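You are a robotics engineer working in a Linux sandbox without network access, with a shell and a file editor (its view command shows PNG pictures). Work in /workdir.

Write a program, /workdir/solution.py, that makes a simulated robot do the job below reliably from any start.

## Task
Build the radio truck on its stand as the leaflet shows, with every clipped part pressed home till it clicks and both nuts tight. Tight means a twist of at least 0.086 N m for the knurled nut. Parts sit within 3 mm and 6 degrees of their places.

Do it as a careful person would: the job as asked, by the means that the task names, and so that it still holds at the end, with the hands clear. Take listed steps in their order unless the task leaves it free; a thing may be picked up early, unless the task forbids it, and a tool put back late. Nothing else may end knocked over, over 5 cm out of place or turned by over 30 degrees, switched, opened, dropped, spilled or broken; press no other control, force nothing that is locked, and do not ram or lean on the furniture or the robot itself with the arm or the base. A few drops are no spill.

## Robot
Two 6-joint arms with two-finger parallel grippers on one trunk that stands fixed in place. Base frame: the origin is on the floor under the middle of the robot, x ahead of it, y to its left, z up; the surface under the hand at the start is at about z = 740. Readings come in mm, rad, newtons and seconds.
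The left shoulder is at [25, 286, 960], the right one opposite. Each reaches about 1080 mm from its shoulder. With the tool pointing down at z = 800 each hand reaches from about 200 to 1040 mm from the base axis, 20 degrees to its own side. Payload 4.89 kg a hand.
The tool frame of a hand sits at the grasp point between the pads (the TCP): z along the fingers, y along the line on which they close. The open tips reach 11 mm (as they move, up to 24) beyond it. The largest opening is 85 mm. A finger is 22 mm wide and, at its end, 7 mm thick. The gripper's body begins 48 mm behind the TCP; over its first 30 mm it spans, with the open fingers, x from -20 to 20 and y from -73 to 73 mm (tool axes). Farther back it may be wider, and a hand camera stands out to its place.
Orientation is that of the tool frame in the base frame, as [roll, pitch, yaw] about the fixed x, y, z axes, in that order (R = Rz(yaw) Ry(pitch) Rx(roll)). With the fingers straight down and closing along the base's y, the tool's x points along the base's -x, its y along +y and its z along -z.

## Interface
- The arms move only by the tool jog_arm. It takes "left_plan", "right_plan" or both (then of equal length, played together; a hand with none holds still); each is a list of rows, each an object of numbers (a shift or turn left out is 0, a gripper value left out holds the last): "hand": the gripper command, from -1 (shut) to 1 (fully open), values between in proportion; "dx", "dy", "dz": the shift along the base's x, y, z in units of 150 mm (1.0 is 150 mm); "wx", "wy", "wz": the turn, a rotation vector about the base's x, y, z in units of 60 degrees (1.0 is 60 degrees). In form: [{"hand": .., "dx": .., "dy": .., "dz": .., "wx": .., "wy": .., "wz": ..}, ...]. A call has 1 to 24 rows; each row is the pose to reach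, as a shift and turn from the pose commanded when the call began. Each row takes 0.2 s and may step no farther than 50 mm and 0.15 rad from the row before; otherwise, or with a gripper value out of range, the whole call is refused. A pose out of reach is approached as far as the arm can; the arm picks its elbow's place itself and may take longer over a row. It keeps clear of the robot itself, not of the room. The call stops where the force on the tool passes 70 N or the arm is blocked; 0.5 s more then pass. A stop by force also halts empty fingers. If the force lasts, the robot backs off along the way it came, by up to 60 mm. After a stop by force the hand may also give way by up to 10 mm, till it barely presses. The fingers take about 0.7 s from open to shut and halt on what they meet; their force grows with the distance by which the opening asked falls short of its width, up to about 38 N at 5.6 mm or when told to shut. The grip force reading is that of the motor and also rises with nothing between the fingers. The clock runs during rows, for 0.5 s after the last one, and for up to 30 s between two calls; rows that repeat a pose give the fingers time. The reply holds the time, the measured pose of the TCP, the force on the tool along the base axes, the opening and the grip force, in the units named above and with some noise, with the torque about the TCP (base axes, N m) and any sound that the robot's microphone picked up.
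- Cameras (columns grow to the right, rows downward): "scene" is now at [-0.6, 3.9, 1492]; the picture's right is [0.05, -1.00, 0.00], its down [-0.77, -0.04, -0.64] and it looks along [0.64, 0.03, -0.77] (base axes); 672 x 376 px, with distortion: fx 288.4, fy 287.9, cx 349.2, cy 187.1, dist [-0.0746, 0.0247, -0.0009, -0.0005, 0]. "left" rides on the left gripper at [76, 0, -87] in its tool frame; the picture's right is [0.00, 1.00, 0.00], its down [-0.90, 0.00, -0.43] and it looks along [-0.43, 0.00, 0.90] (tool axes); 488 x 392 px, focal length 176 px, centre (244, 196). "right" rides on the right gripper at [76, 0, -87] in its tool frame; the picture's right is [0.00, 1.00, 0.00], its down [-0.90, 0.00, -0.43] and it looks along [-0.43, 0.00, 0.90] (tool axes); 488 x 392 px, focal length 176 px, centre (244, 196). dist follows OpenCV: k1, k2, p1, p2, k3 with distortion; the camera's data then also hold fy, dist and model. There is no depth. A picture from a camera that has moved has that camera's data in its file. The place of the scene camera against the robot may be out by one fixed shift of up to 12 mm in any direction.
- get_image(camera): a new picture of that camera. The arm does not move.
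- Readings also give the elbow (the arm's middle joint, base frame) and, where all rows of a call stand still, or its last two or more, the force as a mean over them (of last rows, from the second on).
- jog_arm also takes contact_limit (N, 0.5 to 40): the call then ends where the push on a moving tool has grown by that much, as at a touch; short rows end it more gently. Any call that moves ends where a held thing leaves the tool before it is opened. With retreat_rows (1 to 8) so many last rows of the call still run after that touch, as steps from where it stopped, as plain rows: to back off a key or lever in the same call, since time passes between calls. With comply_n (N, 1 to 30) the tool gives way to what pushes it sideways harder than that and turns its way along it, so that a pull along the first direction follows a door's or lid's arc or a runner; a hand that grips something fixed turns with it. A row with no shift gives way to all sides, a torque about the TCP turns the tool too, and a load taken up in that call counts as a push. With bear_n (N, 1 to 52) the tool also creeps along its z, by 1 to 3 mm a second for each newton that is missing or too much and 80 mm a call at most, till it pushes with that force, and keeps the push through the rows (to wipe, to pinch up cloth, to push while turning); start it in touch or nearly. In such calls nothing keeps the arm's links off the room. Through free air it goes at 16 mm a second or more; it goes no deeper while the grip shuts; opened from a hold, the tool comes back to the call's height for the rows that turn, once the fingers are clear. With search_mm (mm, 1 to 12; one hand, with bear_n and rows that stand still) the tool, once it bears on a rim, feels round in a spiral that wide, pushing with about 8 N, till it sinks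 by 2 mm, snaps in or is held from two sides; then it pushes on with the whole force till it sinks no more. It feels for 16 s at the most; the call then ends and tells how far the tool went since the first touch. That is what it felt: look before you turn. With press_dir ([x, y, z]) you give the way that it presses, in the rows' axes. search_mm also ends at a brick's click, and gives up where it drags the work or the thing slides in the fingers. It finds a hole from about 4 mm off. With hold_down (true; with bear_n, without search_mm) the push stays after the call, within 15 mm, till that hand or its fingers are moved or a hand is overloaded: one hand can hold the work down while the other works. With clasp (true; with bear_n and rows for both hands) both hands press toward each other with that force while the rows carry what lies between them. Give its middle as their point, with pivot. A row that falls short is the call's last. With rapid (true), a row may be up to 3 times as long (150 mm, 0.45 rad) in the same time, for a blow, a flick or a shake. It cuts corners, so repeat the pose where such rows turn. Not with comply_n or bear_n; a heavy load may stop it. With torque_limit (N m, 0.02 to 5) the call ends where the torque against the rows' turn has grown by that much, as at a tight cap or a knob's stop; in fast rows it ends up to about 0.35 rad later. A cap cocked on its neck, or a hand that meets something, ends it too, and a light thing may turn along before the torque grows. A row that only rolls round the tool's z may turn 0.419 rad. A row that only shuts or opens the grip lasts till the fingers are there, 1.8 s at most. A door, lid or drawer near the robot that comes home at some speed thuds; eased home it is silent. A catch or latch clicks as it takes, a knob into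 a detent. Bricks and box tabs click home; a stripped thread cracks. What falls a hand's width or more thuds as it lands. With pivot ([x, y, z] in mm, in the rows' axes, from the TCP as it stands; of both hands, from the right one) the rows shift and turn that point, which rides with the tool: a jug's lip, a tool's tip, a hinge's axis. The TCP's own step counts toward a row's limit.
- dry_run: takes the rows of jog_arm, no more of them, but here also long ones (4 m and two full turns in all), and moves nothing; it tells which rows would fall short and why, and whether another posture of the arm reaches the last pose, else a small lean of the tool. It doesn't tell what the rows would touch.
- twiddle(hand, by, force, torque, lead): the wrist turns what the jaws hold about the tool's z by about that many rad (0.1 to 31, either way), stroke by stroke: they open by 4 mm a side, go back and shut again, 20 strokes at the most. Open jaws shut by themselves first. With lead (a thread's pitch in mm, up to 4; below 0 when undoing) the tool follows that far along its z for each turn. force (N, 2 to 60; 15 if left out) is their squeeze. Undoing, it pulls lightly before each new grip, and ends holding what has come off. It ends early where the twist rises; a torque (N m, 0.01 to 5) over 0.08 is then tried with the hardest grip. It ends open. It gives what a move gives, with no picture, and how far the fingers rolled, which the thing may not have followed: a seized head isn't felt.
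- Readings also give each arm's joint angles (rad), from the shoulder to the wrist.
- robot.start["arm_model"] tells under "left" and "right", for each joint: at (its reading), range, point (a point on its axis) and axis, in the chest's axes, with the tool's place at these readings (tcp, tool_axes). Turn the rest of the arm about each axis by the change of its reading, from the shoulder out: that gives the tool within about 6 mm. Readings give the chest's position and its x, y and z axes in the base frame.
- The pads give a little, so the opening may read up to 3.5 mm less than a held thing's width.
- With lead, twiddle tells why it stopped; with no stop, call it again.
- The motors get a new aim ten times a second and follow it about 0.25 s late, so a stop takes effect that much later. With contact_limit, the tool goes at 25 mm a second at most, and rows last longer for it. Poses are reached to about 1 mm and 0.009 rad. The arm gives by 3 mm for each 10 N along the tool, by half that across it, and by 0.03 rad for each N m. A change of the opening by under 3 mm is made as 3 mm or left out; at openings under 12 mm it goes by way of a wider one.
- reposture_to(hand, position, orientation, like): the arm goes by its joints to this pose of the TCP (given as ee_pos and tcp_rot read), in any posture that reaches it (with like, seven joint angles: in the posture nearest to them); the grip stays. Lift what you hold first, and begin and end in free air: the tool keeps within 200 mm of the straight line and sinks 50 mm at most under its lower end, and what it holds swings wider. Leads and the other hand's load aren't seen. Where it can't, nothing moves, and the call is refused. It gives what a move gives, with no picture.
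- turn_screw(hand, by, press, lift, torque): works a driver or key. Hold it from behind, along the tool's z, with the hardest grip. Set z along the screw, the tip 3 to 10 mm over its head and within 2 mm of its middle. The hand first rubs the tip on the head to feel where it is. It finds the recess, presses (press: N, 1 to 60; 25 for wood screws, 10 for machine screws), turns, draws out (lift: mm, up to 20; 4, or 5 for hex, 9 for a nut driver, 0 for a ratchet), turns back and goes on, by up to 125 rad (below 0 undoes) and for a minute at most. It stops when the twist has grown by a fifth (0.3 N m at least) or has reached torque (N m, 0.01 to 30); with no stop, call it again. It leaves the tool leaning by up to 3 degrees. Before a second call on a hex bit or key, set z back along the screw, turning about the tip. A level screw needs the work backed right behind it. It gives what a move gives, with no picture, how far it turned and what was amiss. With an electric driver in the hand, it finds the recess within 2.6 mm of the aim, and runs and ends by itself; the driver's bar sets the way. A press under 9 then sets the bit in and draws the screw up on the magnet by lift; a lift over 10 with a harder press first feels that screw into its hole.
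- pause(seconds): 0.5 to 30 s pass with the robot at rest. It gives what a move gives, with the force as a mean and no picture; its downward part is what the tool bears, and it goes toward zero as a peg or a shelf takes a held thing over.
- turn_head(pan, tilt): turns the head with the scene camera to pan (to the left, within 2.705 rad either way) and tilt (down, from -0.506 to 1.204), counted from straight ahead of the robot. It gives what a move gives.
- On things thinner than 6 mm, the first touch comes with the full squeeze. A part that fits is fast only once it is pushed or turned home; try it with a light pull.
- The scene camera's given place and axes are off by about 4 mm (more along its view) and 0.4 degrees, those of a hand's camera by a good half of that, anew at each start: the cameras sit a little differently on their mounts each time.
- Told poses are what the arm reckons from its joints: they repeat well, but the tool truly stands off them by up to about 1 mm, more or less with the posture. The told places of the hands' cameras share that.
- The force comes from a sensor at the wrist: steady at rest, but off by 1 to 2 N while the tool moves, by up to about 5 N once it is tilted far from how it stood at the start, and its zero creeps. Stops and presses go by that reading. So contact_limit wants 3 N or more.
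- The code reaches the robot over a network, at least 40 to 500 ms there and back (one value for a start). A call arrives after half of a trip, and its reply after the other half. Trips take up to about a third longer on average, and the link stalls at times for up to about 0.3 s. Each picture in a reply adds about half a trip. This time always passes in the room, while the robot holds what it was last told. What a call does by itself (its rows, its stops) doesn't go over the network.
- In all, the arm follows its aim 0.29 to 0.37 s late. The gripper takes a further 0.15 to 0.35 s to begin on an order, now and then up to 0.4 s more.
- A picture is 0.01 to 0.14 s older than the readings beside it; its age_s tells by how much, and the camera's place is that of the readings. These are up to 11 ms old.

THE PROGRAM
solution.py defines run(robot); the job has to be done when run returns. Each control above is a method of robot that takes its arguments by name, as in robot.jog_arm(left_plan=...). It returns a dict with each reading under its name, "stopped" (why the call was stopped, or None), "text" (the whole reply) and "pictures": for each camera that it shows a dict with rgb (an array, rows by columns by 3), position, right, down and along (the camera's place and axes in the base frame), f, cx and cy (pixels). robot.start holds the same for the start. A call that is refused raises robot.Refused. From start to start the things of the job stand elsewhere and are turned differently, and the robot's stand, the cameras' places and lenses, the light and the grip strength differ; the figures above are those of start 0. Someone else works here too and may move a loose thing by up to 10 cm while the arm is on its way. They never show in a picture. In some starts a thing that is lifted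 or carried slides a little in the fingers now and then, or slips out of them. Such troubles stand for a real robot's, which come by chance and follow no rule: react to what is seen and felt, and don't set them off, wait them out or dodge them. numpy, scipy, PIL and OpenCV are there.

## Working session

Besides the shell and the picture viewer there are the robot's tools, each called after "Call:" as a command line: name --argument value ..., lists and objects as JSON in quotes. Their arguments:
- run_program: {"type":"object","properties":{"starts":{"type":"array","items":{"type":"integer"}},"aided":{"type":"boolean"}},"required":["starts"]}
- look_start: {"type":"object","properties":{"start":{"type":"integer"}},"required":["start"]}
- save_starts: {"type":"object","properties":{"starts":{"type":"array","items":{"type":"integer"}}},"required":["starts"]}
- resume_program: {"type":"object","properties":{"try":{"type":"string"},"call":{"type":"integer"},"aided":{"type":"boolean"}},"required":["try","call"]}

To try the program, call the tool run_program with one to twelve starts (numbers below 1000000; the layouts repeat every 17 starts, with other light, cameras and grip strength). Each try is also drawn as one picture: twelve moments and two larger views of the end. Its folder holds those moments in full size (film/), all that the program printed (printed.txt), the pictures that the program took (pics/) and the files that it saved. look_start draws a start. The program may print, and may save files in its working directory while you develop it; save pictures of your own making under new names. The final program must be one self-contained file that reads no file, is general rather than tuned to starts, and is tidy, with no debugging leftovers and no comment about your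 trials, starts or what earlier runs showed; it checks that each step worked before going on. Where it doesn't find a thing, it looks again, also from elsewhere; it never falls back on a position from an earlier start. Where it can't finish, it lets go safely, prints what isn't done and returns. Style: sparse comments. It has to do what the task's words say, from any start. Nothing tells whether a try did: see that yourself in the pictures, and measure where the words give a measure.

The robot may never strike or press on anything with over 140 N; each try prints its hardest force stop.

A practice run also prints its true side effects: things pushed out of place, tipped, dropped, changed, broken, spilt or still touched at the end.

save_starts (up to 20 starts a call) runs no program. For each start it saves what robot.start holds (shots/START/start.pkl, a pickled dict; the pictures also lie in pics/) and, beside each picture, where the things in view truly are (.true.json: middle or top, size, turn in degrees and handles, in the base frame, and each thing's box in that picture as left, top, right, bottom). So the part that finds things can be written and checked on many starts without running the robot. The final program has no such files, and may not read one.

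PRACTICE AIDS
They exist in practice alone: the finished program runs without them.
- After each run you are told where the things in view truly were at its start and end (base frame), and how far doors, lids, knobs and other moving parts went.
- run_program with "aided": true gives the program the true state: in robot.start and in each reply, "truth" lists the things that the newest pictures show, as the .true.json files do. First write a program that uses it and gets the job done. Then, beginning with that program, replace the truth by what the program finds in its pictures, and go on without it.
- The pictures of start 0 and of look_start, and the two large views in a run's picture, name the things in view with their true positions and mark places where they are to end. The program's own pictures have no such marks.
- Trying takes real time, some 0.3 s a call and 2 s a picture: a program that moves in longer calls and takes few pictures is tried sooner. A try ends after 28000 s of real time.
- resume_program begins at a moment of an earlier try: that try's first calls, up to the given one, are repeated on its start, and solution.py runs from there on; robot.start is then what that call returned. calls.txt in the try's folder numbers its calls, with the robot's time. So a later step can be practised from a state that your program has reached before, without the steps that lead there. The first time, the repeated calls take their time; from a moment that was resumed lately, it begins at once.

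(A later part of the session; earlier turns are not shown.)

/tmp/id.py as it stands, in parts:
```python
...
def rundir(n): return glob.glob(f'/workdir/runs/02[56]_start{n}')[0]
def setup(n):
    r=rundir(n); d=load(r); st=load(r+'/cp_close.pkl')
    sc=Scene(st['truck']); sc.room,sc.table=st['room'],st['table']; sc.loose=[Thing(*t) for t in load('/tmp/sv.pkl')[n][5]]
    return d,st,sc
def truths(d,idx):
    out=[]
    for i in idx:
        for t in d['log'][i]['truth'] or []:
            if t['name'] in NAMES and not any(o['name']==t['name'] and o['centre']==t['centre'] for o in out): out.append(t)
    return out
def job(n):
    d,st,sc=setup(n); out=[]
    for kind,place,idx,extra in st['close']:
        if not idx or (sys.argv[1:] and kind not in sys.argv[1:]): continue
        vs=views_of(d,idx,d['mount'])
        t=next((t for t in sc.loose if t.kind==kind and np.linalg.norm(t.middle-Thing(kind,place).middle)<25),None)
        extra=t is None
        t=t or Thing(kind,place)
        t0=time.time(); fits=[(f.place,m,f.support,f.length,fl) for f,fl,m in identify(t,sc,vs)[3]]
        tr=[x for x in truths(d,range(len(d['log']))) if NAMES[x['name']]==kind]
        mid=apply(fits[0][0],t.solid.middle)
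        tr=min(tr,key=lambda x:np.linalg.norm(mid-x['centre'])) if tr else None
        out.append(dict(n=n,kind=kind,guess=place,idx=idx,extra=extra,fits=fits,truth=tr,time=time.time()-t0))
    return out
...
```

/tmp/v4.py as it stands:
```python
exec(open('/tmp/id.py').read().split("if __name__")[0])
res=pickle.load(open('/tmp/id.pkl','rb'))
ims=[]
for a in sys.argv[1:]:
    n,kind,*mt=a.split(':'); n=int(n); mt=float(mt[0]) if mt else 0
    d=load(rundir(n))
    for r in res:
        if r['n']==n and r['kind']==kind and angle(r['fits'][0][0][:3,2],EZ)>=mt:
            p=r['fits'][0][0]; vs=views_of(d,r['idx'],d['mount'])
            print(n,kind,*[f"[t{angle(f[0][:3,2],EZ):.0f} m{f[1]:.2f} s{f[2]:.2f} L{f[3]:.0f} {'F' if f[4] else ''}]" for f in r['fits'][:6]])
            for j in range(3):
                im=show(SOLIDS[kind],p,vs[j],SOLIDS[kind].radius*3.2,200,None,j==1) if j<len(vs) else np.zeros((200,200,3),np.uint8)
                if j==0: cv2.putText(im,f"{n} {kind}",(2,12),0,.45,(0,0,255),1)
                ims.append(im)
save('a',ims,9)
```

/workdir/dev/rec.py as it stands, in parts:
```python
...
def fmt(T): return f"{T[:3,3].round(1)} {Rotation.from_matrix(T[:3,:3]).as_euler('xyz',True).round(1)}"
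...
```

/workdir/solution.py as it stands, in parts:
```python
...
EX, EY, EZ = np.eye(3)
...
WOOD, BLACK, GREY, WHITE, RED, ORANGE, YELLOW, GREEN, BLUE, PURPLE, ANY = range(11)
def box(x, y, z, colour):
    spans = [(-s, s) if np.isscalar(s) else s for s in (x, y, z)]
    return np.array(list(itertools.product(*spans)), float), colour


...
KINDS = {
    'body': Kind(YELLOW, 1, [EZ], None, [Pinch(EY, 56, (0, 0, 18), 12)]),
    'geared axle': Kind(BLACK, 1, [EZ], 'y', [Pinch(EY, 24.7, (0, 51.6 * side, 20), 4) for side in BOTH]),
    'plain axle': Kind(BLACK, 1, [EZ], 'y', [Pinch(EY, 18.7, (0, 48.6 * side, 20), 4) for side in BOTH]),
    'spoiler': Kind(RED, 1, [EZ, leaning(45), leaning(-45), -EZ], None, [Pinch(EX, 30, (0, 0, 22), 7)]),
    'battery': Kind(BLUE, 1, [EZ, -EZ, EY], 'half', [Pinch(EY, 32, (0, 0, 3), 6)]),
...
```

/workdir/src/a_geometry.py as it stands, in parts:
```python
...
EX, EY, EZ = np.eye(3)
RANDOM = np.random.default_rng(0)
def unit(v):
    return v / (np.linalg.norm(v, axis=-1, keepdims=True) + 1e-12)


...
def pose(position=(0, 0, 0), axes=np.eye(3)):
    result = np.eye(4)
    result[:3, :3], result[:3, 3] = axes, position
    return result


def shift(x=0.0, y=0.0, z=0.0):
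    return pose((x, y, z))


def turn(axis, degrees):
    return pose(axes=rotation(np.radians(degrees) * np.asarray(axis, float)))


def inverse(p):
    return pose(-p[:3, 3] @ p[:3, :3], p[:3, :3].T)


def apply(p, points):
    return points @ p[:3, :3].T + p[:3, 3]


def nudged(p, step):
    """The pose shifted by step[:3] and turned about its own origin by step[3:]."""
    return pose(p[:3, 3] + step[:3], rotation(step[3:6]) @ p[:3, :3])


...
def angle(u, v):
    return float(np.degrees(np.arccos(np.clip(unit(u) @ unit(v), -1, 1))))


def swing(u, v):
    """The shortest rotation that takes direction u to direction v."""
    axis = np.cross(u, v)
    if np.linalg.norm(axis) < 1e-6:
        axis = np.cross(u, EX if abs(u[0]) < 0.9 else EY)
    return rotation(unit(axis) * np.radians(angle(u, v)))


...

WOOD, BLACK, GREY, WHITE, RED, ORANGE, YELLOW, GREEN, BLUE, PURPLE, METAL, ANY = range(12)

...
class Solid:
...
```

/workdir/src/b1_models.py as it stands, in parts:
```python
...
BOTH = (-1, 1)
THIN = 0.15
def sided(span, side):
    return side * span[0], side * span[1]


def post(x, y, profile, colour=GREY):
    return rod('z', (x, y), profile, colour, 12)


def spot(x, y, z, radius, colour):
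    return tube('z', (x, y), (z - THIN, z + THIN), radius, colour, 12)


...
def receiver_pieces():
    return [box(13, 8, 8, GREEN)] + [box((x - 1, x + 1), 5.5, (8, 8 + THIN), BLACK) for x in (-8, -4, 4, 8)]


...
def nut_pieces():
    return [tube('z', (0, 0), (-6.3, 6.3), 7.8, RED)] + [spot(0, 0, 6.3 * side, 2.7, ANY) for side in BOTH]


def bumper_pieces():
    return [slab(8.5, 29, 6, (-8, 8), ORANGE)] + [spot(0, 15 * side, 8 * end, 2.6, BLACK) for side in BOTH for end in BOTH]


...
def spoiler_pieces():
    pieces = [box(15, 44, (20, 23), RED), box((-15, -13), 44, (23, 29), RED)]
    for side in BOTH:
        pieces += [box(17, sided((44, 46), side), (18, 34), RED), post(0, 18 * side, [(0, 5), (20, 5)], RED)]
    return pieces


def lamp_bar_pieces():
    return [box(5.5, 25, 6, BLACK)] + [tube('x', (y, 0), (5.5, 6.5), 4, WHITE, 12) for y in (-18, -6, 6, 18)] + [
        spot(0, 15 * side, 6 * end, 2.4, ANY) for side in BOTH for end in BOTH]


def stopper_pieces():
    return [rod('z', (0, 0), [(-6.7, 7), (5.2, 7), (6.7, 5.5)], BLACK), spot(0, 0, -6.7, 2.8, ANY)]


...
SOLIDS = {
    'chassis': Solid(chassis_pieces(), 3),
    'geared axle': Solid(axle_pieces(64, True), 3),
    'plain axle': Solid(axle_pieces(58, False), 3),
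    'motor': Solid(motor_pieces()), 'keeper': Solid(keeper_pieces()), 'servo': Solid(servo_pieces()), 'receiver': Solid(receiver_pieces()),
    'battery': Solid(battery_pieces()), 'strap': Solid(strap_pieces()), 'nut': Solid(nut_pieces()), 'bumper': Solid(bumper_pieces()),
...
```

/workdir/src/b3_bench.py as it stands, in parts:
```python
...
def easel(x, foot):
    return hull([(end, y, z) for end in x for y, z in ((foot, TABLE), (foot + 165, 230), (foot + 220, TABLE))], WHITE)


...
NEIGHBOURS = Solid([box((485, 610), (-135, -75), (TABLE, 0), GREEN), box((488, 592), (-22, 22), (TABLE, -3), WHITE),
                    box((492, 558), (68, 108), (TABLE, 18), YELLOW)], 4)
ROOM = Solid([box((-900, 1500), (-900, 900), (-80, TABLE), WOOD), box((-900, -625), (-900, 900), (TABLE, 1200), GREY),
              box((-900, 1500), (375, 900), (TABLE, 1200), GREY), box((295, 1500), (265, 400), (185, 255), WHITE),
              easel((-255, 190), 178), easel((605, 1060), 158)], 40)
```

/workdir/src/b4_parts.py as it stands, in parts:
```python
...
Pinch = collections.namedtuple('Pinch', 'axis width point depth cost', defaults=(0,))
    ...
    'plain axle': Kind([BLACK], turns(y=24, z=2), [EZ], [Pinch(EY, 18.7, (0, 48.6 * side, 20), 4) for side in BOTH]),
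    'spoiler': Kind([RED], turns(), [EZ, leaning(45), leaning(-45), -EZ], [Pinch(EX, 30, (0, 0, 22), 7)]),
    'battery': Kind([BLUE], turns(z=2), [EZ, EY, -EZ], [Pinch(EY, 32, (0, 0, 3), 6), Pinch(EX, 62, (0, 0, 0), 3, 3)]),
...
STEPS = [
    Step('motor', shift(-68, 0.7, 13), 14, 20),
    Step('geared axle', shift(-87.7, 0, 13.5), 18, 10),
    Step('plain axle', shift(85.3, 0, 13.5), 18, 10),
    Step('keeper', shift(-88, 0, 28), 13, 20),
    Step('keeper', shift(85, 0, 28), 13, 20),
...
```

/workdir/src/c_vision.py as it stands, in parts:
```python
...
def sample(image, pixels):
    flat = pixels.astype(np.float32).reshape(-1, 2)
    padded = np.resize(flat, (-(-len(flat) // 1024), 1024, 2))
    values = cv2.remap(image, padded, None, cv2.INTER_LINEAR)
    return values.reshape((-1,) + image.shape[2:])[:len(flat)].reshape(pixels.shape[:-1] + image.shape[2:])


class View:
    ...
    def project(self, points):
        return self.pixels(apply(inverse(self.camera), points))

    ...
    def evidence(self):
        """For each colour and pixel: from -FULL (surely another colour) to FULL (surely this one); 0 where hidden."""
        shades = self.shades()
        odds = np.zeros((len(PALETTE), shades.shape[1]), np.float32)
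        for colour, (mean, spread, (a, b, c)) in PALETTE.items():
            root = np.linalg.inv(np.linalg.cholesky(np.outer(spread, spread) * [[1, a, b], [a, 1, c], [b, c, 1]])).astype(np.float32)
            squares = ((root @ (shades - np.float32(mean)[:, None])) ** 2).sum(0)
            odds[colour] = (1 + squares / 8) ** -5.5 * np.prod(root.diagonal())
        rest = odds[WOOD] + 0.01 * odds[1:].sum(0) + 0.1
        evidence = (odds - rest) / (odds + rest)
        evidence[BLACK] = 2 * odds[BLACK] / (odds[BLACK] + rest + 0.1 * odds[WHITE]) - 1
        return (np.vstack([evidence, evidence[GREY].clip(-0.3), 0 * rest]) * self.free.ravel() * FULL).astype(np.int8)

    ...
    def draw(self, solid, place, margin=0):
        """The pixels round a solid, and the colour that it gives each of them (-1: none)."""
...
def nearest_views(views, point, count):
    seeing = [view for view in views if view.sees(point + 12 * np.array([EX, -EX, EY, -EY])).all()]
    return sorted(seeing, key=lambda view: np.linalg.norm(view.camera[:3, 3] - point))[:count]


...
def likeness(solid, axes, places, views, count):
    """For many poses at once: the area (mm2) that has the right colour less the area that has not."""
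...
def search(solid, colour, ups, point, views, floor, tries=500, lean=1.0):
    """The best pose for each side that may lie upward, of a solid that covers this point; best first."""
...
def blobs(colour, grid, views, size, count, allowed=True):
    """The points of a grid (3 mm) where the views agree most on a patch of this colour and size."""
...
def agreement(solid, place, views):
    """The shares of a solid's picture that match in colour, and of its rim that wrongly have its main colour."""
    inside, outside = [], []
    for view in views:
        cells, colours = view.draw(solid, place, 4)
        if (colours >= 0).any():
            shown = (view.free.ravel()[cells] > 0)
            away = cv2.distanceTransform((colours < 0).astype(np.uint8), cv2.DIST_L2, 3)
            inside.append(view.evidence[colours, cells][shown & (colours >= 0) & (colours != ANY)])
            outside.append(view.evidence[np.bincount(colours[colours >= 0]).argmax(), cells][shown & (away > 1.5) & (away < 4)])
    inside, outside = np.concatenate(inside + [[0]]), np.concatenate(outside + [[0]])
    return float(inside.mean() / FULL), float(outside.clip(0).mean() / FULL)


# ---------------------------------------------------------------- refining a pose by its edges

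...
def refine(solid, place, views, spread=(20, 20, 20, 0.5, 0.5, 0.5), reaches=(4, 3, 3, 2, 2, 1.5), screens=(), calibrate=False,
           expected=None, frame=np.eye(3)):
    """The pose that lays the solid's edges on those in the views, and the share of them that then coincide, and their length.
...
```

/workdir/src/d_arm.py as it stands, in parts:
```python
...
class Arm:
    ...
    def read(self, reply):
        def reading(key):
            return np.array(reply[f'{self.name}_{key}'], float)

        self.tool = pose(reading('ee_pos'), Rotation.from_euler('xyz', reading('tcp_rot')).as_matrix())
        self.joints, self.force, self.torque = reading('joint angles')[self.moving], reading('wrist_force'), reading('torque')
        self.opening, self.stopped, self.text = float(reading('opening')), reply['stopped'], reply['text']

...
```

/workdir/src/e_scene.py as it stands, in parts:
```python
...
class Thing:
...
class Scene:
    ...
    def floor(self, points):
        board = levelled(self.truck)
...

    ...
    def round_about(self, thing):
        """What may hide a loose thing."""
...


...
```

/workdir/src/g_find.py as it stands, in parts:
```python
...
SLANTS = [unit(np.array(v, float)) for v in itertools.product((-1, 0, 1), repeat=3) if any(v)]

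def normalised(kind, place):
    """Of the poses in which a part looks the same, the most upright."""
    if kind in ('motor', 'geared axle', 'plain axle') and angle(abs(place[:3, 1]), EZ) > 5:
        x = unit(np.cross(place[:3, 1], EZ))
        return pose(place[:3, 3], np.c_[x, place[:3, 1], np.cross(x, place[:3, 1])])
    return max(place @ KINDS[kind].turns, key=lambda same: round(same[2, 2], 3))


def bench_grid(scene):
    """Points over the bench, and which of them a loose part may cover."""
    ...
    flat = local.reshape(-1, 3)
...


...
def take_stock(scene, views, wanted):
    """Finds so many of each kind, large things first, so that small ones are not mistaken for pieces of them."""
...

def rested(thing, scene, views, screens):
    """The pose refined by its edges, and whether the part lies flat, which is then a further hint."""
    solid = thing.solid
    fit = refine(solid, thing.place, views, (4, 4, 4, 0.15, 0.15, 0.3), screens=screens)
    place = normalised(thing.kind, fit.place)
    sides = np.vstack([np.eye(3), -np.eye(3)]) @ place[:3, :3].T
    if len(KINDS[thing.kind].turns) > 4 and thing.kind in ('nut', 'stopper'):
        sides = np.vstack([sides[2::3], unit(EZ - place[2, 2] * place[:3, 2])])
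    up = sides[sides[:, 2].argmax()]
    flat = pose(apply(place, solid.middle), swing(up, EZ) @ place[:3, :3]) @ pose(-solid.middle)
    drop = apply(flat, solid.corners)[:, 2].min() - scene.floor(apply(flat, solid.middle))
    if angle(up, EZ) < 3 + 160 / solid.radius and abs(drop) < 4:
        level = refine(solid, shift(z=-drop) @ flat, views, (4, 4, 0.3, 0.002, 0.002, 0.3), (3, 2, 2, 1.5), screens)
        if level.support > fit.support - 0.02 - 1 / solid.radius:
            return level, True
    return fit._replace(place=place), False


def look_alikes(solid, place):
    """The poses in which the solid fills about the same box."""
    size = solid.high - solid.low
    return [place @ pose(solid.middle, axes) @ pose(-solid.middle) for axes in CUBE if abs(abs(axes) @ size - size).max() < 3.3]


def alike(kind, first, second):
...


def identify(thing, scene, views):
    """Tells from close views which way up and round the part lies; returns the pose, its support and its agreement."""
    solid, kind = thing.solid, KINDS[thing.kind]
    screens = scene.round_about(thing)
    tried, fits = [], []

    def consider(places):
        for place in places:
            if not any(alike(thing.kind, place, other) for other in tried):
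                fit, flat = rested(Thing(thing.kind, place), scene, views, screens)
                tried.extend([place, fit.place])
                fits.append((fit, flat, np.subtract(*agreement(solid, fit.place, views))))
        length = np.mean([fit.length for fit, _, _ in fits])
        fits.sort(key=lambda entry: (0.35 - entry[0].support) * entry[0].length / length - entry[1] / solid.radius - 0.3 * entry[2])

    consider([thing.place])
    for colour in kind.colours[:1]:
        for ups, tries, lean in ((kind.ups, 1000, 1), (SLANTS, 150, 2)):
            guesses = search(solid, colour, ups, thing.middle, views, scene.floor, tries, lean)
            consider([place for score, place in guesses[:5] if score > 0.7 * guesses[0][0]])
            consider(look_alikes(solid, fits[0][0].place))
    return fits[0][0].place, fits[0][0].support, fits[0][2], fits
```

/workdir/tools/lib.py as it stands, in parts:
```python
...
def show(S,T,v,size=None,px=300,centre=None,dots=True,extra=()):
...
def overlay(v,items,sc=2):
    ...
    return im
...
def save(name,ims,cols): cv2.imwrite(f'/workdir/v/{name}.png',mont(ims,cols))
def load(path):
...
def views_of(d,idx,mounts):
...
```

```bash
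cd /workdir; python - <<'E'
def sub(f,a,b,n=1):
    s=open(f).read(); assert s.count(a)>=1,(f,a); open(f,'w').write(s.replace(a,b) if n==0 else s.replace(a,b,n))
sub('src/a_geometry.py','METAL, ANY = range(12)','METAL, ANY, HOLE = range(13)')
sub('src/c_vision.py',"evidence[GREY].clip(-0.3), 0 * rest])","evidence[GREY].clip(-0.3), 0 * rest, 0 * rest])")
sub('src/c_vision.py',"(colours != ANY)","(colours < ANY)")
f='src/b1_models.py'
sub(f,"(8, 8 + THIN), BLACK)","(8, 8 + THIN), HOLE)")
sub(f,"[spot(0, 0, 6.3 * side, 2.7, ANY)","[spot(0, 0, 6.3 * side, 2.4, HOLE)")
sub(f,"8 * end, 2.6, BLACK)","8 * end, 2.6, HOLE)")
sub(f,"6 * end, 2.4, ANY)","6 * end, 2.4, HOLE)")
sub(f,"spot(0, 0, -6.7, 2.8, ANY)","spot(0, 0, -6.7, 2.8, HOLE)")
s=open('src/c_vision.py').read()
a=s.index("# ---------------------------------------------------------------- refining a pose")
s=s[:a]+'''def holes_seen(solid, place, views):
    """From -1 to 1: whether the holes and slots that should show are darker than the face round them."""
    total = 0.0
    for view in views:
        cells, colours = view.draw(solid, place)
        holes = (colours == HOLE) & (view.free.ravel()[cells] > 0)
        if holes.any():
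            around = (cv2.dilate(holes.astype(np.uint8), np.ones((5, 5), np.uint8)) > 0) & (colours >= 0) & ~holes
            shades = np.log(view.tones.reshape(-1, 3)[cells]).mean(2) * 2
            contrast = shades[around].mean() - shades[holes].mean() if around.any() else 0.05
            total += min(holes.sum() / 10, 1) * np.clip(contrast / 0.05 - 1, -1, 1)
    return total / len(views)


'''+s[a:]
open('src/c_vision.py','w').write(s)
s=open('src/g_find.py').read()
a=s.index("def rested("); b=s.index("def look_alikes")
s=s[:a]+'''def laid_flat(thing, scene):
    """The pose with a face or a round side on the floor, if the thing is close to that."""
    solid, place = thing.solid, thing.place
    sides = np.vstack([np.eye(3), -np.eye(3)]) @ place[:3, :3].T
    if thing.kind in ('nut', 'stopper'):
        sides = np.vstack([sides[2::3], unit(EZ - place[2, 2] * place[:3, 2])])
    up = sides[sides[:, 2].argmax()]
    flat = pose(thing.middle, swing(up, EZ) @ place[:3, :3]) @ pose(-solid.middle)
    drop = apply(flat, solid.corners)[:, 2].min() - scene.floor(thing.middle)
    return shift(z=-drop) @ flat if angle(up, EZ) < 5 + 200 / solid.radius and abs(drop) < 5 else None


def rested(thing, scene, views, screens):
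    """The pose refined by its edges, and whether the part lies flat, which is then a further hint."""
    solid = thing.solid
    free = refine(solid, thing.place, views, (4, 4, 4, 0.15, 0.15, 0.3), screens=screens)
    for place in (free.place, thing.place):
        flat = laid_flat(Thing(thing.kind, normalised(thing.kind, place)), scene)
        if flat is not None:
            level = refine(solid, flat, views, (4, 4, 0.4, 0.002, 0.002, 0.3), screens=screens)
            if level.support > free.support - 0.02 - 1 / solid.radius:
                return level, True
    return free._replace(place=normalised(thing.kind, free.place)), False


'''+s[b:]
a=s.index("def identify(")
s=s[:a]+'''def identify(thing, scene, views):
    """Tells from close views which way up and round the part lies; returns the pose, its support and its agreement."""
    solid, kind = thing.solid, KINDS[thing.kind]
    screens = scene.round_about(thing)
    tried, findings = [], []

    def consider(places, anyway=False):
        for place in places:
            if anyway or not any(alike(thing.kind, place, other) for other in tried):
                fit, flat = rested(Thing(thing.kind, place), scene, views, screens)
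                tried.extend([place, fit.place])
                match = np.subtract(*agreement(solid, fit.place, views))
                merit = 0.3 * match + 0.2 * holes_seen(solid, fit.place, views) + flat / solid.radius
                findings.append(Finding(*fit, match, merit))
        length = np.mean([found.length for found in findings])
        return max(findings, key=lambda found: (found.support - 0.35) * found.length / length + found.merit)

    best = consider([thing.place])
    for colour in kind.colours[:1]:
        for ups, tries, lean in ((kind.ups, 1000, 1), (SLANTS, 150, 2)):
            guesses = search(solid, colour, ups, thing.middle, views, scene.floor, tries, lean)
            best = consider([place for score, place in guesses[:5] if score > 0.7 * guesses[0][0]])
            best = consider(look_alikes(solid, best.place))
    for _ in range(6):
        best = consider([nudged(best.place, RANDOM.normal(size=6) * (1.2, 1.2, 1.2, 0.07, 0.07, 0.03))], True)
    return best, findings
'''
s=s.replace("\n\n\ndef normalised","\nFinding = collections.namedtuple('Finding', 'place support length match merit')\n\n\ndef normalised")
open('src/g_find.py','w').write(s)
E
sed -i "s/fits=\[(f.place,m,f.support,f.length,fl) for f,fl,m in identify(t,sc,vs)\[3\]\]/b,fs=identify(t,sc,vs); fits=[(f.place,f.match,f.support,f.length,f.merit) for f in [b]+sorted(fs,key=lambda f:-f.support-f.merit)]/" /tmp/id.py
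sed -i "s/{'F' if f\[4\] else ''}/{f[4]:.2f}/" /tmp/v4.py
export OMP_NUM_THREADS=1; python /tmp/sv.py | grep -v "\['spoiler:[0-9]*'\]"; time python /tmp/id.py; python /tmp/id2.py | grep -v "^=="
```

```text
2 17 19 [] 16
3 19 19 ['spoiler:10', 'body:88'] 15
7 18 19 ['stopper:314'] 16
8 17 19 ['servo:7', 'spoiler:14'] 16
10 19 18 ['motor:676', 'receiver:999'] 14
15 17 19 ['bumper:6', 'spoiler:7'] 16
   good 17 match 0.46 0.57 support 0.52 0.61 err [ 0.13 -0.16 -0.01] [0.66 0.49 0.33]
   good 16 match 0.69 0.73 support 0.49 0.56 err [-0.04 -0.23 -0.21] [0.17 0.52 0.5 ]
   good 17 match 0.56 0.72 support 0.51 0.57 err [ 0.05 -0.12 -0.1 ] [0.28 0.46 0.52]
   5  3 err [ 0.2 -2.3  0.2] tilt 40 45 dyaw -1 m 0.86 s 0.60
   7  3 err [-0.3 -2.  -2.1] tilt 47 60 dyaw -4 m 0.82 s 0.49
   good 15 match 0.81 0.87 support 0.53 0.59 err [0.28 0.06 0.61] [0.4  0.46 0.54]
   13  3 err [-0.6  1.8 -1.5] tilt 4 0 dyaw 1 m 0.55 s 0.55
   15  1 err [-0.3  2.6 -2.8] tilt 3 0 dyaw 180 m 0.85 s 0.77
   good 15 match 0.64 0.78 support 0.51 0.62 err [0.05 0.09 0.04] [0.3  0.47 0.26]
   good 34 match 0.85 0.92 support 0.52 0.68 err [-0.11 -0.1  -0.59] [0.28 0.46 0.44]
   good 34 match 0.61 0.88 support 0.62 0.8 err [ 0.07 -0.02 -0.13] [0.44 0.52 0.38]
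   good 17 match 0.78 0.87 support 0.54 0.68 err [-0.18 -0.12 -0.02] [0.36 0.54 0.4 ]
   good 17 match 0.64 0.84 support 0.47 0.78 err [-0.02 -0.22 -0.02] [0.33 0.39 0.33]
   10  3 err [ 111.1 -667.3   -3.2] tilt 30 90 dyaw -178 m -0.09 s 0.38
   good 17 match 0.27 0.65 support 0.51 0.63 err [ 0.06  0.01 -0.14] [0.46 0.53 0.3 ]
   good 17 match 0.54 0.68 support 0.63 0.74 err [-0.17 -0.26  0.12] [0.31 0.51 0.37]
   0  3 err [nan nan nan] tilt 90 None dyaw 0 m 0.23 s 0.75
   1  3 err [nan nan nan] tilt 24 None dyaw 0 m 0.55 s 0.79
   good 14 match 0.45 0.6 support 0.66 0.72 err [nan nan nan] [nan nan nan]
   good 34 match 0.29 0.72 support 0.52 0.66 err [ 0.   -0.02  0.41] [0.33 0.43 0.31]
   7 X 3 err [-117.5  168.3    0.1] tilt 90 0 dyaw 178 m 0.20 s 0.47
   11 X 3 err [ 49.9 150.8  12.7] tilt 88 0 dyaw -93 m 0.38 s 0.60
   12 X 3 err [-60.9 153.1  -6.2] tilt 89 0 dyaw -34 m 0.50 s 0.54
   16 X 3 err [-123.6  148.7   -0.4] tilt 180 0 dyaw 174 m -0.83 s 0.47
   good 34 match 0.25 0.38 support 0.54 0.67 err [-0.03 -0.11 -0.26] [0.34 0.47 0.32]
   good 17 match -0.65 -0.46 support 0.65 0.75 err [nan nan nan] [nan nan nan]
real	5m5.915s
user	9m24.849s
sys	0m5.651s
```

```bash
cd /workdir; python - <<'E'
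exec(open('/tmp/id.py').read().split("if __name__")[0])
res=pickle.load(open('/tmp/id.pkl','rb'))
ims=[]
for n in (5,7,8):
    d=load(rundir(n))
    for r in res:
        if r['n']==n and r['kind']=='spoiler':
            p=r['fits'][0][0]; print(fmt(p),r['truth'])
            for v in views_of(d,r['idx'],d['mount']): ims.append(show(SOLIDS['spoiler'],p,v,115,420,None,True))
save('a',ims,3)
E
```

```text
[581.6 -88.6 745.1] [-11.4 -38.1  71.5] {'name': 'spoiler', 'centre': [575.0, -95.0, 758.0], 'size': [34.0, 92.0, 34.0], 'yaw': 73.0, 'tilt': 45, 'foot_top_z': [727.0, 789.0]}
[ 461.9 -367.6  751.3] [ -4.9 -46.9 105.3] {'name': 'spoiler', 'centre': [464.0, -378.0, 765.0], 'size': [34.0, 92.0, 34.0], 'yaw': 109.0, 'tilt': 60, 'foot_top_z': [739.0, 791.0]}
[ 476.3 -324.2  740.6] [  0.  -0. -49.] {'name': 'spoiler', 'centre': [476.0, -324.0, 757.0], 'size': [34.0, 92.0, 34.0], 'yaw': -49.0, 'tilt': 0, 'foot_top_z': [740.0, 774.0]}
```

View /workdir/v/a.png

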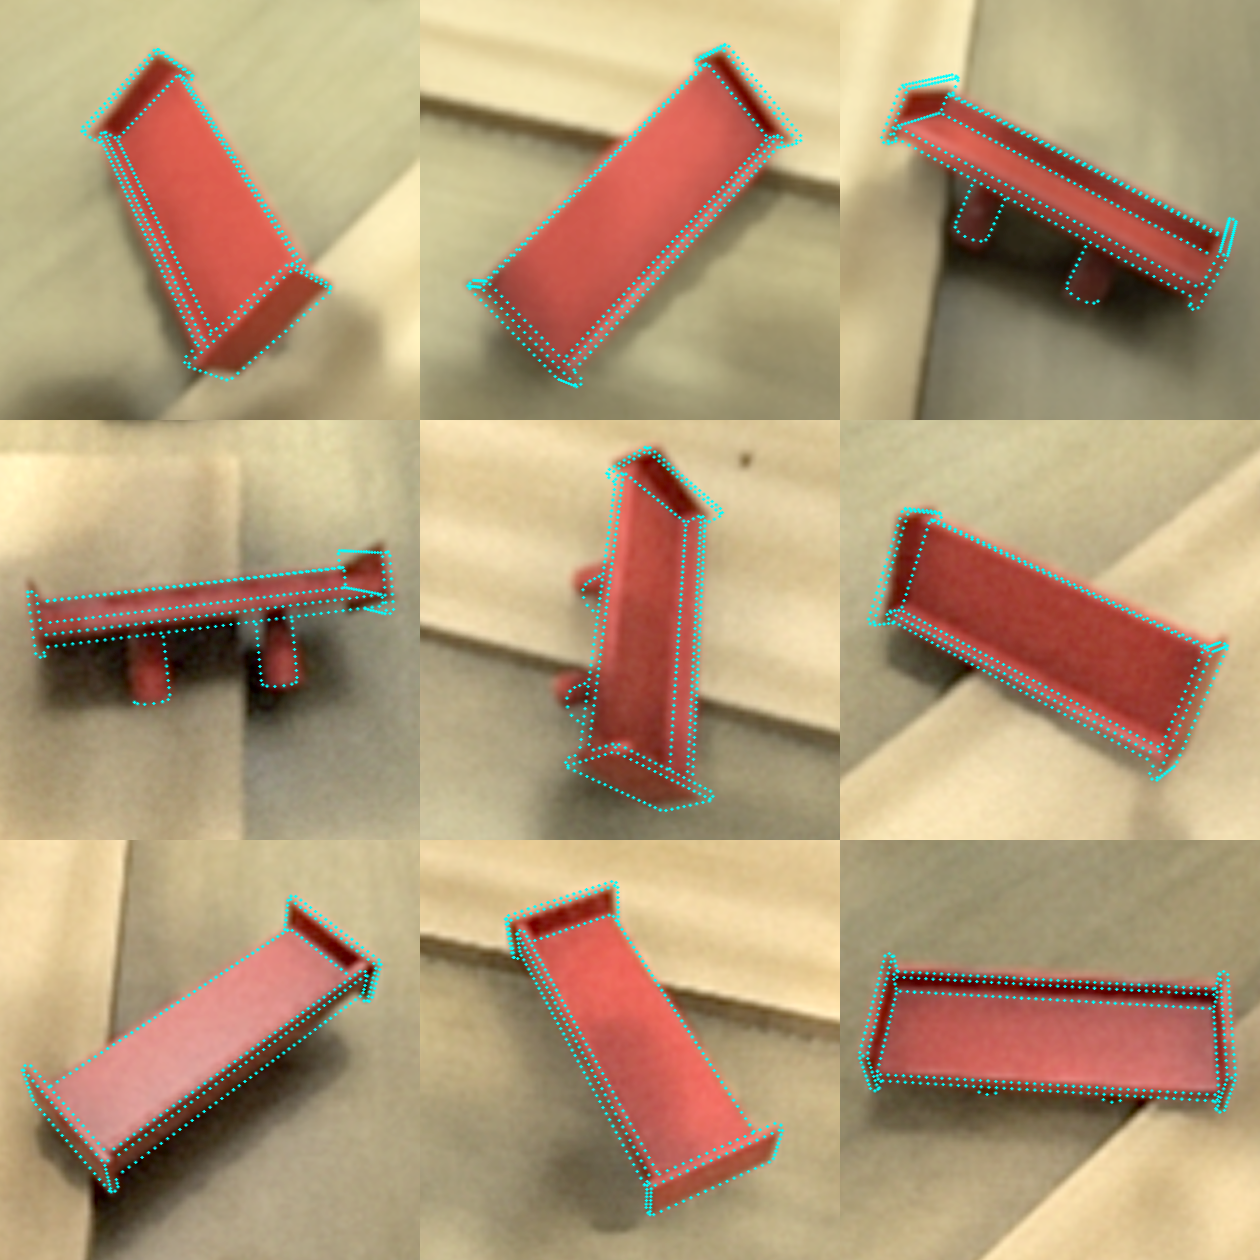

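```bash
cd /workdir; cat > /tmp/sec.py <<'E'
exec(open('/tmp/id.py').read().split("if __name__")[0])
res=pickle.load(open('/tmp/id.pkl','rb'))
xs,zs=np.arange(-24,24,.25),np.arange(40,10,-.25); X,Z=np.meshgrid(xs,zs)
out=[]
for ys,col in ((np.arange(-36,37,6.),0),):
  tot=0
  for n in range(17):
    d=load(rundir(n))
    for r in res:
        if r['n']==n and r['kind']=='spoiler' and angle(r['fits'][0][0][:3,2],EZ)<1:
            p=r['fits'][0][0]
            for v in views_of(d,r['idx'],d['mount']):
                im=np.mean([sample(v.tones,v.project(apply(p,np.stack([X,np.full_like(X,y),Z],-1)))) for y in ys],0)
                g=np.sqrt(sum((np.array(np.gradient(im[...,c]))**2).sum(0) for c in range(3)))
                tot=tot+np.minimum(g,.12)
  out.append(tot)
im=out[0]; im=((im-im.min())/np.ptp(im)*255).astype(np.uint8); im=cv2.applyColorMap(up(im,5),cv2.COLORMAP_JET)
for x in range(-20,21,5):
    cv2.putText(im,str(x),(int((x+24)*20)-8,12),0,.45,(255,255,255),1)
    for z in range(15,40,5): cv2.circle(im,(int((x+24)*20),int((40-z)*20)),2,(255,255,255),-1)
for z in range(15,40,5): cv2.putText(im,str(z),(0,int((40-z)*20)),0,.45,(255,255,255),1)
cv2.imwrite('v/a.png',im)
E
python /tmp/sec.py
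```

```text
(no output)
```

View /workdir/v/a.png

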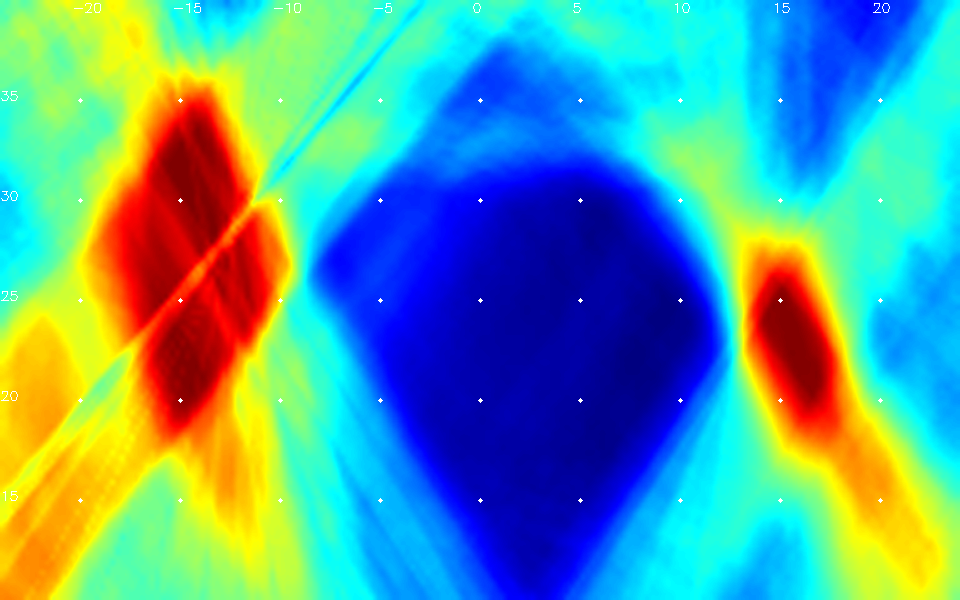

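```bash
cd /workdir; cat > /tmp/pf.py <<'E'
exec(open('/tmp/id.py').read().split("if __name__")[0])
res=pickle.load(open('/tmp/id.pkl','rb'))
def data(kind,ns=range(17)):
    out=[]
    for n in ns:
        d=load(rundir(n))
        for r in res:
            if r['n']==n and r['kind']==kind and len(r['idx'])>1 and r['fits'][0][2]>.45: out.append([r['fits'][0][0],views_of(d,r['idx'],d['mount']),r])
    return out
def fit(make,P,D,steps=(1,.5),flat=True):
    def score(P,upd=False):
        S=Solid(make(**P)); t=0
        for e in D:
            lev=flat and angle(e[0][:3,2],EZ)<1
            f=refine(S,e[0],e[1],(2,2,.3,.002,.002,.1) if lev else (3,3,3,.2,.2,.2),(2,1.5)); t+=f.support
            if upd: e[0]=f.place
        return t/len(D)
    best=score(P,True); print(round(best,3))
    for s in steps:
        for k in P:
            for sg in (1,-1):
                while (v:=score({**P,k:P[k]+sg*s}))>best+.0005: best=v; P[k]+=sg*s
        best=score(P,True); print(round(best,3),P,flush=True)
    return P
if __name__=='__main__':
    def make(w0,w1,xf,xr,lt,lz,p0,p1,px,r):
        pieces=[box((-xr,xf),44,(w0,w1),RED),box((-xr,-xr+lt),44,(w1,lz),RED)]
        for side in BOTH: pieces+=[box(px,sided((44,46),side),(p0,p1),RED),post(0,18*side,[(0,r),(w0,r)],RED)]
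        return pieces
    D=data('spoiler',[0,1,2,3,4,6,8,9,11,12,14,16])
    P=fit(make,dict(w0=21,w1=24,xf=15,xr=15,lt=2,lz=32,p0=18,p1=34,px=17,r=5),D,(1,.5))
    SOLIDS['spoiler']=Solid(make(**P))
    for n in (5,7):
        d,st,sc=setup(n); e=data('spoiler',[n])[0]; t=next(t for t in sc.loose if t.kind=='spoiler'); b,fs=identify(t,sc,e[1])
        print(n,angle(b.place[:3,2],EZ),b.support,apply(b.place,t.solid.middle)-e[2]['truth']['centre'],[(round(angle(f.place[:3,2],EZ)),round(f.support,2)) for f in fs])
E
OMP_NUM_THREADS=1 python /tmp/pf.py
```

```text
0.627Traceback (most recent call last):
  File "/tmp/pf.py", line 31, in <module>
    P=fit(make,dict(w0=21,w1=24,xf=15,xr=15,lt=2,lz=32,p0=18,p1=34,px=17,r=5),D,(1,.5))
  File "/tmp/pf.py", line 22, in fit
    while (v:=score({**P,k:P[k]+sg*s}))>best+.0005: best=v; P[k]+=sg*s
              ~~~~~^^^^^^^^^^^^^^^^^^^
  File "/tmp/pf.py", line 12, in score
    S=Solid(make(**P)); t=0
  File "/workdir/src/a_geometry.py", line 118, in __init__
    shell = ConvexHull(points)
  File "scipy/spatial/_qhull.pyx", line 2492, in scipy.spatial._qhull.ConvexHull.__init__
  File "scipy/spatial/_qhull.pyx", line 356, in scipy.spatial._qhull._Qhull.__init__
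scipy.spatial._qhull.QhullError: QH6154 Qhull precision error: Initial simplex is flat (facet 1 is coplanar with the interior point)

While executing:  | qhull i Qt
Options selected for Qhull 2020.2.r 2020/08/31:
  run-id 642133839  incidence  Qtriangulate  _pre-merge  _zero-centrum
  _max-width 88  Error-roundoff 6.1e-14  _one-merge 4.3e-13
  _near-inside 2.1e-12  Visible-distance 1.2e-13  U-max-coplanar 1.2e-13
  Width-outside 2.4e-13  _wide-facet 7.3e-13  _maxoutside 4.9e-13

precision problems (corrected unless 'Q0' or an error)
      2 degenerate hyperplanes recomputed with gaussian elimination
      2 nearly singular or axis-parallel hyperplanes
      2 zero divisors during back substitute
      3 zero divisors during gaussian elimination

The input to qhull appears to be less than 3 dimensional, or a
computation has overflowed.

Qhull could not construct a clearly convex simplex from points:
- p1(v4):   -15   -44    24
- p2(v3):   -15    44    24
- p4(v2):    15   -44    24
- p0(v1):   -15   -44    24

The center point is coplanar with a facet, or a vertex is coplanar
with a neighboring facet.  The maximum round off error for
computing distances is 6.1e-14.  The center point, facets and distances
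to the center point are as follows:

center point     -7.5      -22       24

facet p2 p4 p0 distance=    0
facet p1 p4 p0 distance=  -22
facet p1 p2 p0 distance= -7.5
facet p1 p2 p4 distance=    0

These points either have a maximum or minimum x-coordinate, or
they maximize the determinant for k coordinates.  Trial points
are first selected from points that maximize a coordinate.

The min and max coordinates for each dimension are:
  0:       -15        15  difference=   30
  1:       -44        44  difference=   88
  2:        24        24  difference=    0

If the input should be full dimensional, you have several options that
may determine an initial simplex:
  - use 'QJ'  to joggle the input and make it full dimensional
  - use 'QbB' to scale the points to the unit cube
  - use 'QR0' to randomly rotate the input for different maximum points
  - use 'Qs'  to search all points for the initial simplex
  - use 'En'  to specify a maximum roundoff error less than 6.1e-14.
  - trace execution with 'T3' to see the determinant for each point.

If the input is lower dimensional:
  - use 'QJ' to joggle the input and make it full dimensional
  - use 'Qbk:0Bk:0' to delete coordinate k from the input.  You should
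    pick the coordinate with the least range.  The hull will have the
    correct topology.
  - determine the flat containing the points, rotate the points
    into a coordinate plane, and delete the other coordinates.
  - add one or more points to make the input full dimensional.
```

```bash
cd /workdir; python - <<'E'
s=open('/tmp/pf.py').read()
s=s.replace("        S=Solid(make(**P)); t=0","        try: S=Solid(make(**P)); t=0\n        except Exception: return 0")
open('/tmp/pf.py','w').write(s)
E
OMP_NUM_THREADS=1 python /tmp/pf.py 2>&1 | tail -8
```

```text
0.627
0.687 {'w0': 23, 'w1': 25, 'xf': 15, 'xr': 15, 'lt': 1, 'lz': 31, 'p0': 19, 'p1': 34, 'px': 17, 'r': 5}
0.715 {'w0': 23.5, 'w1': 24.5, 'xf': 14.5, 'xr': 15, 'lt': 1, 'lz': 31, 'p0': 19, 'p1': 33.5, 'px': 16.5, 'r': 4.5}
5 42.427320040326016 0.6312366611461667 [ 0.63 -0.93 -0.35] [(158, np.float64(0.48)), (169, np.float64(0.34)), (42, np.float64(0.63)), (35, np.float64(0.48)), (136, np.float64(0.29)), (141, np.float64(0.34)), (54, np.float64(0.31)), (133, np.float64(0.37)), (45, np.float64(0.28)), (134, np.float64(0.36)), (158, np.float64(0.45)), (140, np.float64(0.47)), (42, np.float64(0.63)), (35, np.float64(0.59)), (49, np.float64(0.34)), (35, np.float64(0.6)), (42, np.float64(0.63)), (42, np.float64(0.63))]
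7 48.43907962148424 0.5934401938574496 [-0.56 -0.01 -2.56] [(49, np.float64(0.59)), (60, np.float64(0.55)), (180, np.float64(0.24)), (53, np.float64(0.47)), (137, np.float64(0.27)), (136, np.float64(0.3)), (44, np.float64(0.37)), (142, np.float64(0.28)), (37, np.float64(0.29)), (142, np.float64(0.38)), (145, np.float64(0.45)), (145, np.float64(0.46)), (48, np.float64(0.59)), (48, np.float64(0.59)), (49, np.float64(0.59)), (48, np.float64(0.59)), (48, np.float64(0.59)), (49, np.float64(0.59))]
```

```bash
cd /workdir; cat > /tmp/pf2.py <<'E'
exec(open('/tmp/pf.py').read().split("if __name__")[0].replace("exec(open('/tmp/id.py').read().split(\"","exec(open('/tmp/id.py').read().split('if __name__')[0])\n"+open('/tmp/pf.py').read().split('\n',1)[1].split('if __name__')[0]))
def make(w1,lz,p0,x):
    pieces=[box(x,44,(w1-3,w1),RED),box((-x,-x+2),44,(w1,lz),RED)]
    for side in BOTH: pieces+=[box(17,sided((44,46),side),(p0,34),RED),post(0,18*side,[(0,5),(w1-3,5)],RED)]
    return pieces
D=data('spoiler',[0,1,2,3,4,6,8,9,11,12,14,16])
P=fit(make,dict(w1=24,lz=31,p0=18,x=15),D,(1,.5))
SOLIDS['spoiler']=Solid(make(**P))
for n in (5,7):
    d,st,sc=setup(n); e=data('spoiler',[n])[0]; t=next(t for t in sc.loose if t.kind=='spoiler'); b,fs=identify(t,sc,e[1])
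    print(n,angle(b.place[:3,2],EZ),b.support,apply(b.place,t.solid.middle)-e[2]['truth']['centre'],sorted({f'{angle(f.place[:3,2],EZ):.0f}:{f.support:.2f}/{f.match:.2f}' for f in fs if f.place[2,2]>0}))
E
OMP_NUM_THREADS=1 python /tmp/pf2.py 2>&1 | tail -8
```

```text
0.634
0.649 {'w1': 25, 'lz': 31, 'p0': 19, 'x': 15}
0.655 {'w1': 25, 'lz': 31.5, 'p0': 19, 'x': 15}
5 40.14886413131996 0.6485493173257401 [ 0.84 -1.06 -1.23] ['17:0.39/0.65', '29:0.35/0.71', '33:0.58/0.87', '36:0.40/0.66', '36:0.57/0.89', '40:0.65/0.89', '41:0.65/0.88', '45:0.41/0.65', '58:0.26/0.09', '66:0.34/0.11', '76:0.35/0.26', '80:0.26/-0.18']
7 56.25739925837474 0.5308232329689501 [-0.47 -0.22 -0.86] ['40:0.26/0.12', '44:0.36/0.04', '53:0.42/0.69', '54:0.50/0.86', '54:0.51/0.87', '54:0.51/0.88', '55:0.52/0.86', '56:0.53/0.87', '58:0.52/0.85', '64:0.49/0.79']
```

```bash
cd /workdir; python - <<'E'
def sub(f,a,b,n=1):
    s=open(f).read(); assert s.count(a)>=1,(f,a); open(f,'w').write(s.replace(a,b) if n==0 else s.replace(a,b,n))
sub('src/b1_models.py',"box(15, 44, (20, 23), RED), box((-15, -13), 44, (23, 29), RED)","box(15, 44, (22, 25), RED), box((-15, -13), 44, (25, 31), RED)")
sub('src/b1_models.py',"(18, 34), RED), post(0, 18 * side, [(0, 5), (20, 5)], RED)","(19, 34), RED), post(0, 18 * side, [(0, 5), (22, 5)], RED)")
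sub('src/b4_parts.py',"Pinch(EX, 30, (0, 0, 22), 7)","Pinch(EX, 30, (0, 0, 24), 8)")
E
cat > /tmp/a.py <<'E'
exec(open('/tmp/id.py').read().split("if __name__")[0])
n=10; r=rundir(n); d=load(r); st=load(r+'/cp_stock.pkl')
sc=Scene(st['truck']); views=views_of(d,st['survey'],d['mount'])
W=collections.Counter(s.kind for s in STEPS)
for k in ('motor','strap','lamp bar','nut','stopper'): W[k]=0
take_stock(sc,views,W); print([t.kind for t in sc.loose])
tr=truths(d,range(len(d['log'])))
m=[t for t in tr if t['name']=='truck motor'][0]; rc=[t for t in tr if t['name']=='receiver'][0]; print(m,rc)
S=SOLIDS['motor']; P=pose(m['centre'])@turn(EX,90)
near=nearest_views(views,P[:3,3],4); print(likeness(S,P[None,:3,:3],P[None,:3,3],near,500),agreement(S,P,near))
grid,allowed=bench_grid(sc)
for col in (METAL,YELLOW,RED,GREEN):
  for h in (7,12,30):
    grid[...,2]=sc.floor(grid)+h
    print(col,h,[int(np.linalg.norm((p-(m if col!=GREEN else rc)['centre'])[:2])) for p in blobs(col,grid,views,11 if col!=METAL else 22,7,allowed)])
ims=[show(S,P,v,90,200,None,False) for v in near]+[show(S,pose(rc['centre']),v,90,200,None,False) for v in nearest_views(views,np.array(rc['centre']),4)]
save('a',ims,8)
E
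python /tmp/a.py
```

```text
['aerial', 'body', 'geared axle', 'plain axle', 'spoiler', 'battery', 'keeper', 'keeper', 'bumper', 'bumper', 'servo']
{'name': 'truck motor', 'centre': [678.0, 569.0, 761.0], 'size': [24.0, 42.0, 24.0], 'yaw': 165.0, 'tilt': 90, 'foot_top_z': [740.0, 781.0]} {'name': 'receiver', 'centre': [776.0, 337.0, 748.0], 'size': [26.0, 16.0, 16.0], 'yaw': 0.0, 'tilt': 0, 'foot_top_z': [740.0, 756.0]}
[113.43] (0.2988769230769231, 0.0)
10 7 [682, 389, 545, 626, 440, 504, 711]
10 12 [681, 622, 404, 440, 544, 505, 709]
10 30 [193, 231, 370, 124, 313, 120, 681]
6 7 [725, 870, 836, 357, 721, 322, 327]
6 12 [325, 710, 836, 870, 355, 721, 325]
6 30 [4, 296, 283, 319, 314, 303, 118]
4 7 [660, 664, 870, 838, 357, 325, 735]
4 12 [660, 664, 870, 836, 735, 355, 295]
4 30 [881, 878, 865, 314, 303, 291, 253]
7 7 [691, 668, 335, 279, 535, 533, 392]
7 12 [691, 665, 535, 335, 533, 279, 392]
7 30 [779, 365, 365, 108, 685, 297, 87]
```

View /workdir/v/a.png

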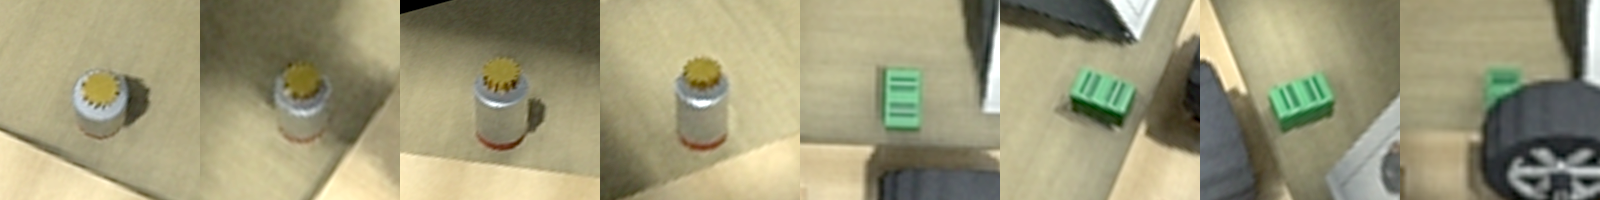

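```bash
cd /workdir; cat > /tmp/a.py <<'E'
exec(open('/tmp/id.py').read().split("if __name__")[0])
ims=[]
E_=Solid([easel((-212,212),186)]+ROOM.pieces[1:4]+ROOM.pieces[5:],6)
for n,pts in ((10,[(-245,205),(245,205)]),(0,[(-245,205),(400,205)])):
    r=rundir(n); d=load(r); st=load(r+'/cp_stock.pkl'); views=views_of(d,st['survey'],d['mount'])
    for p in pts:
        v=min(views,key=lambda v:np.linalg.norm(apply(inverse(st['room']),v.tool[:3,3])[:2]-p))
        ims.append(overlay(v,[(E_,st['room']),(NEIGHBOURS,st['room'])],2)[:620])
save('a',ims,2)
E
python /tmp/a.py
```

```text
(no output)
```

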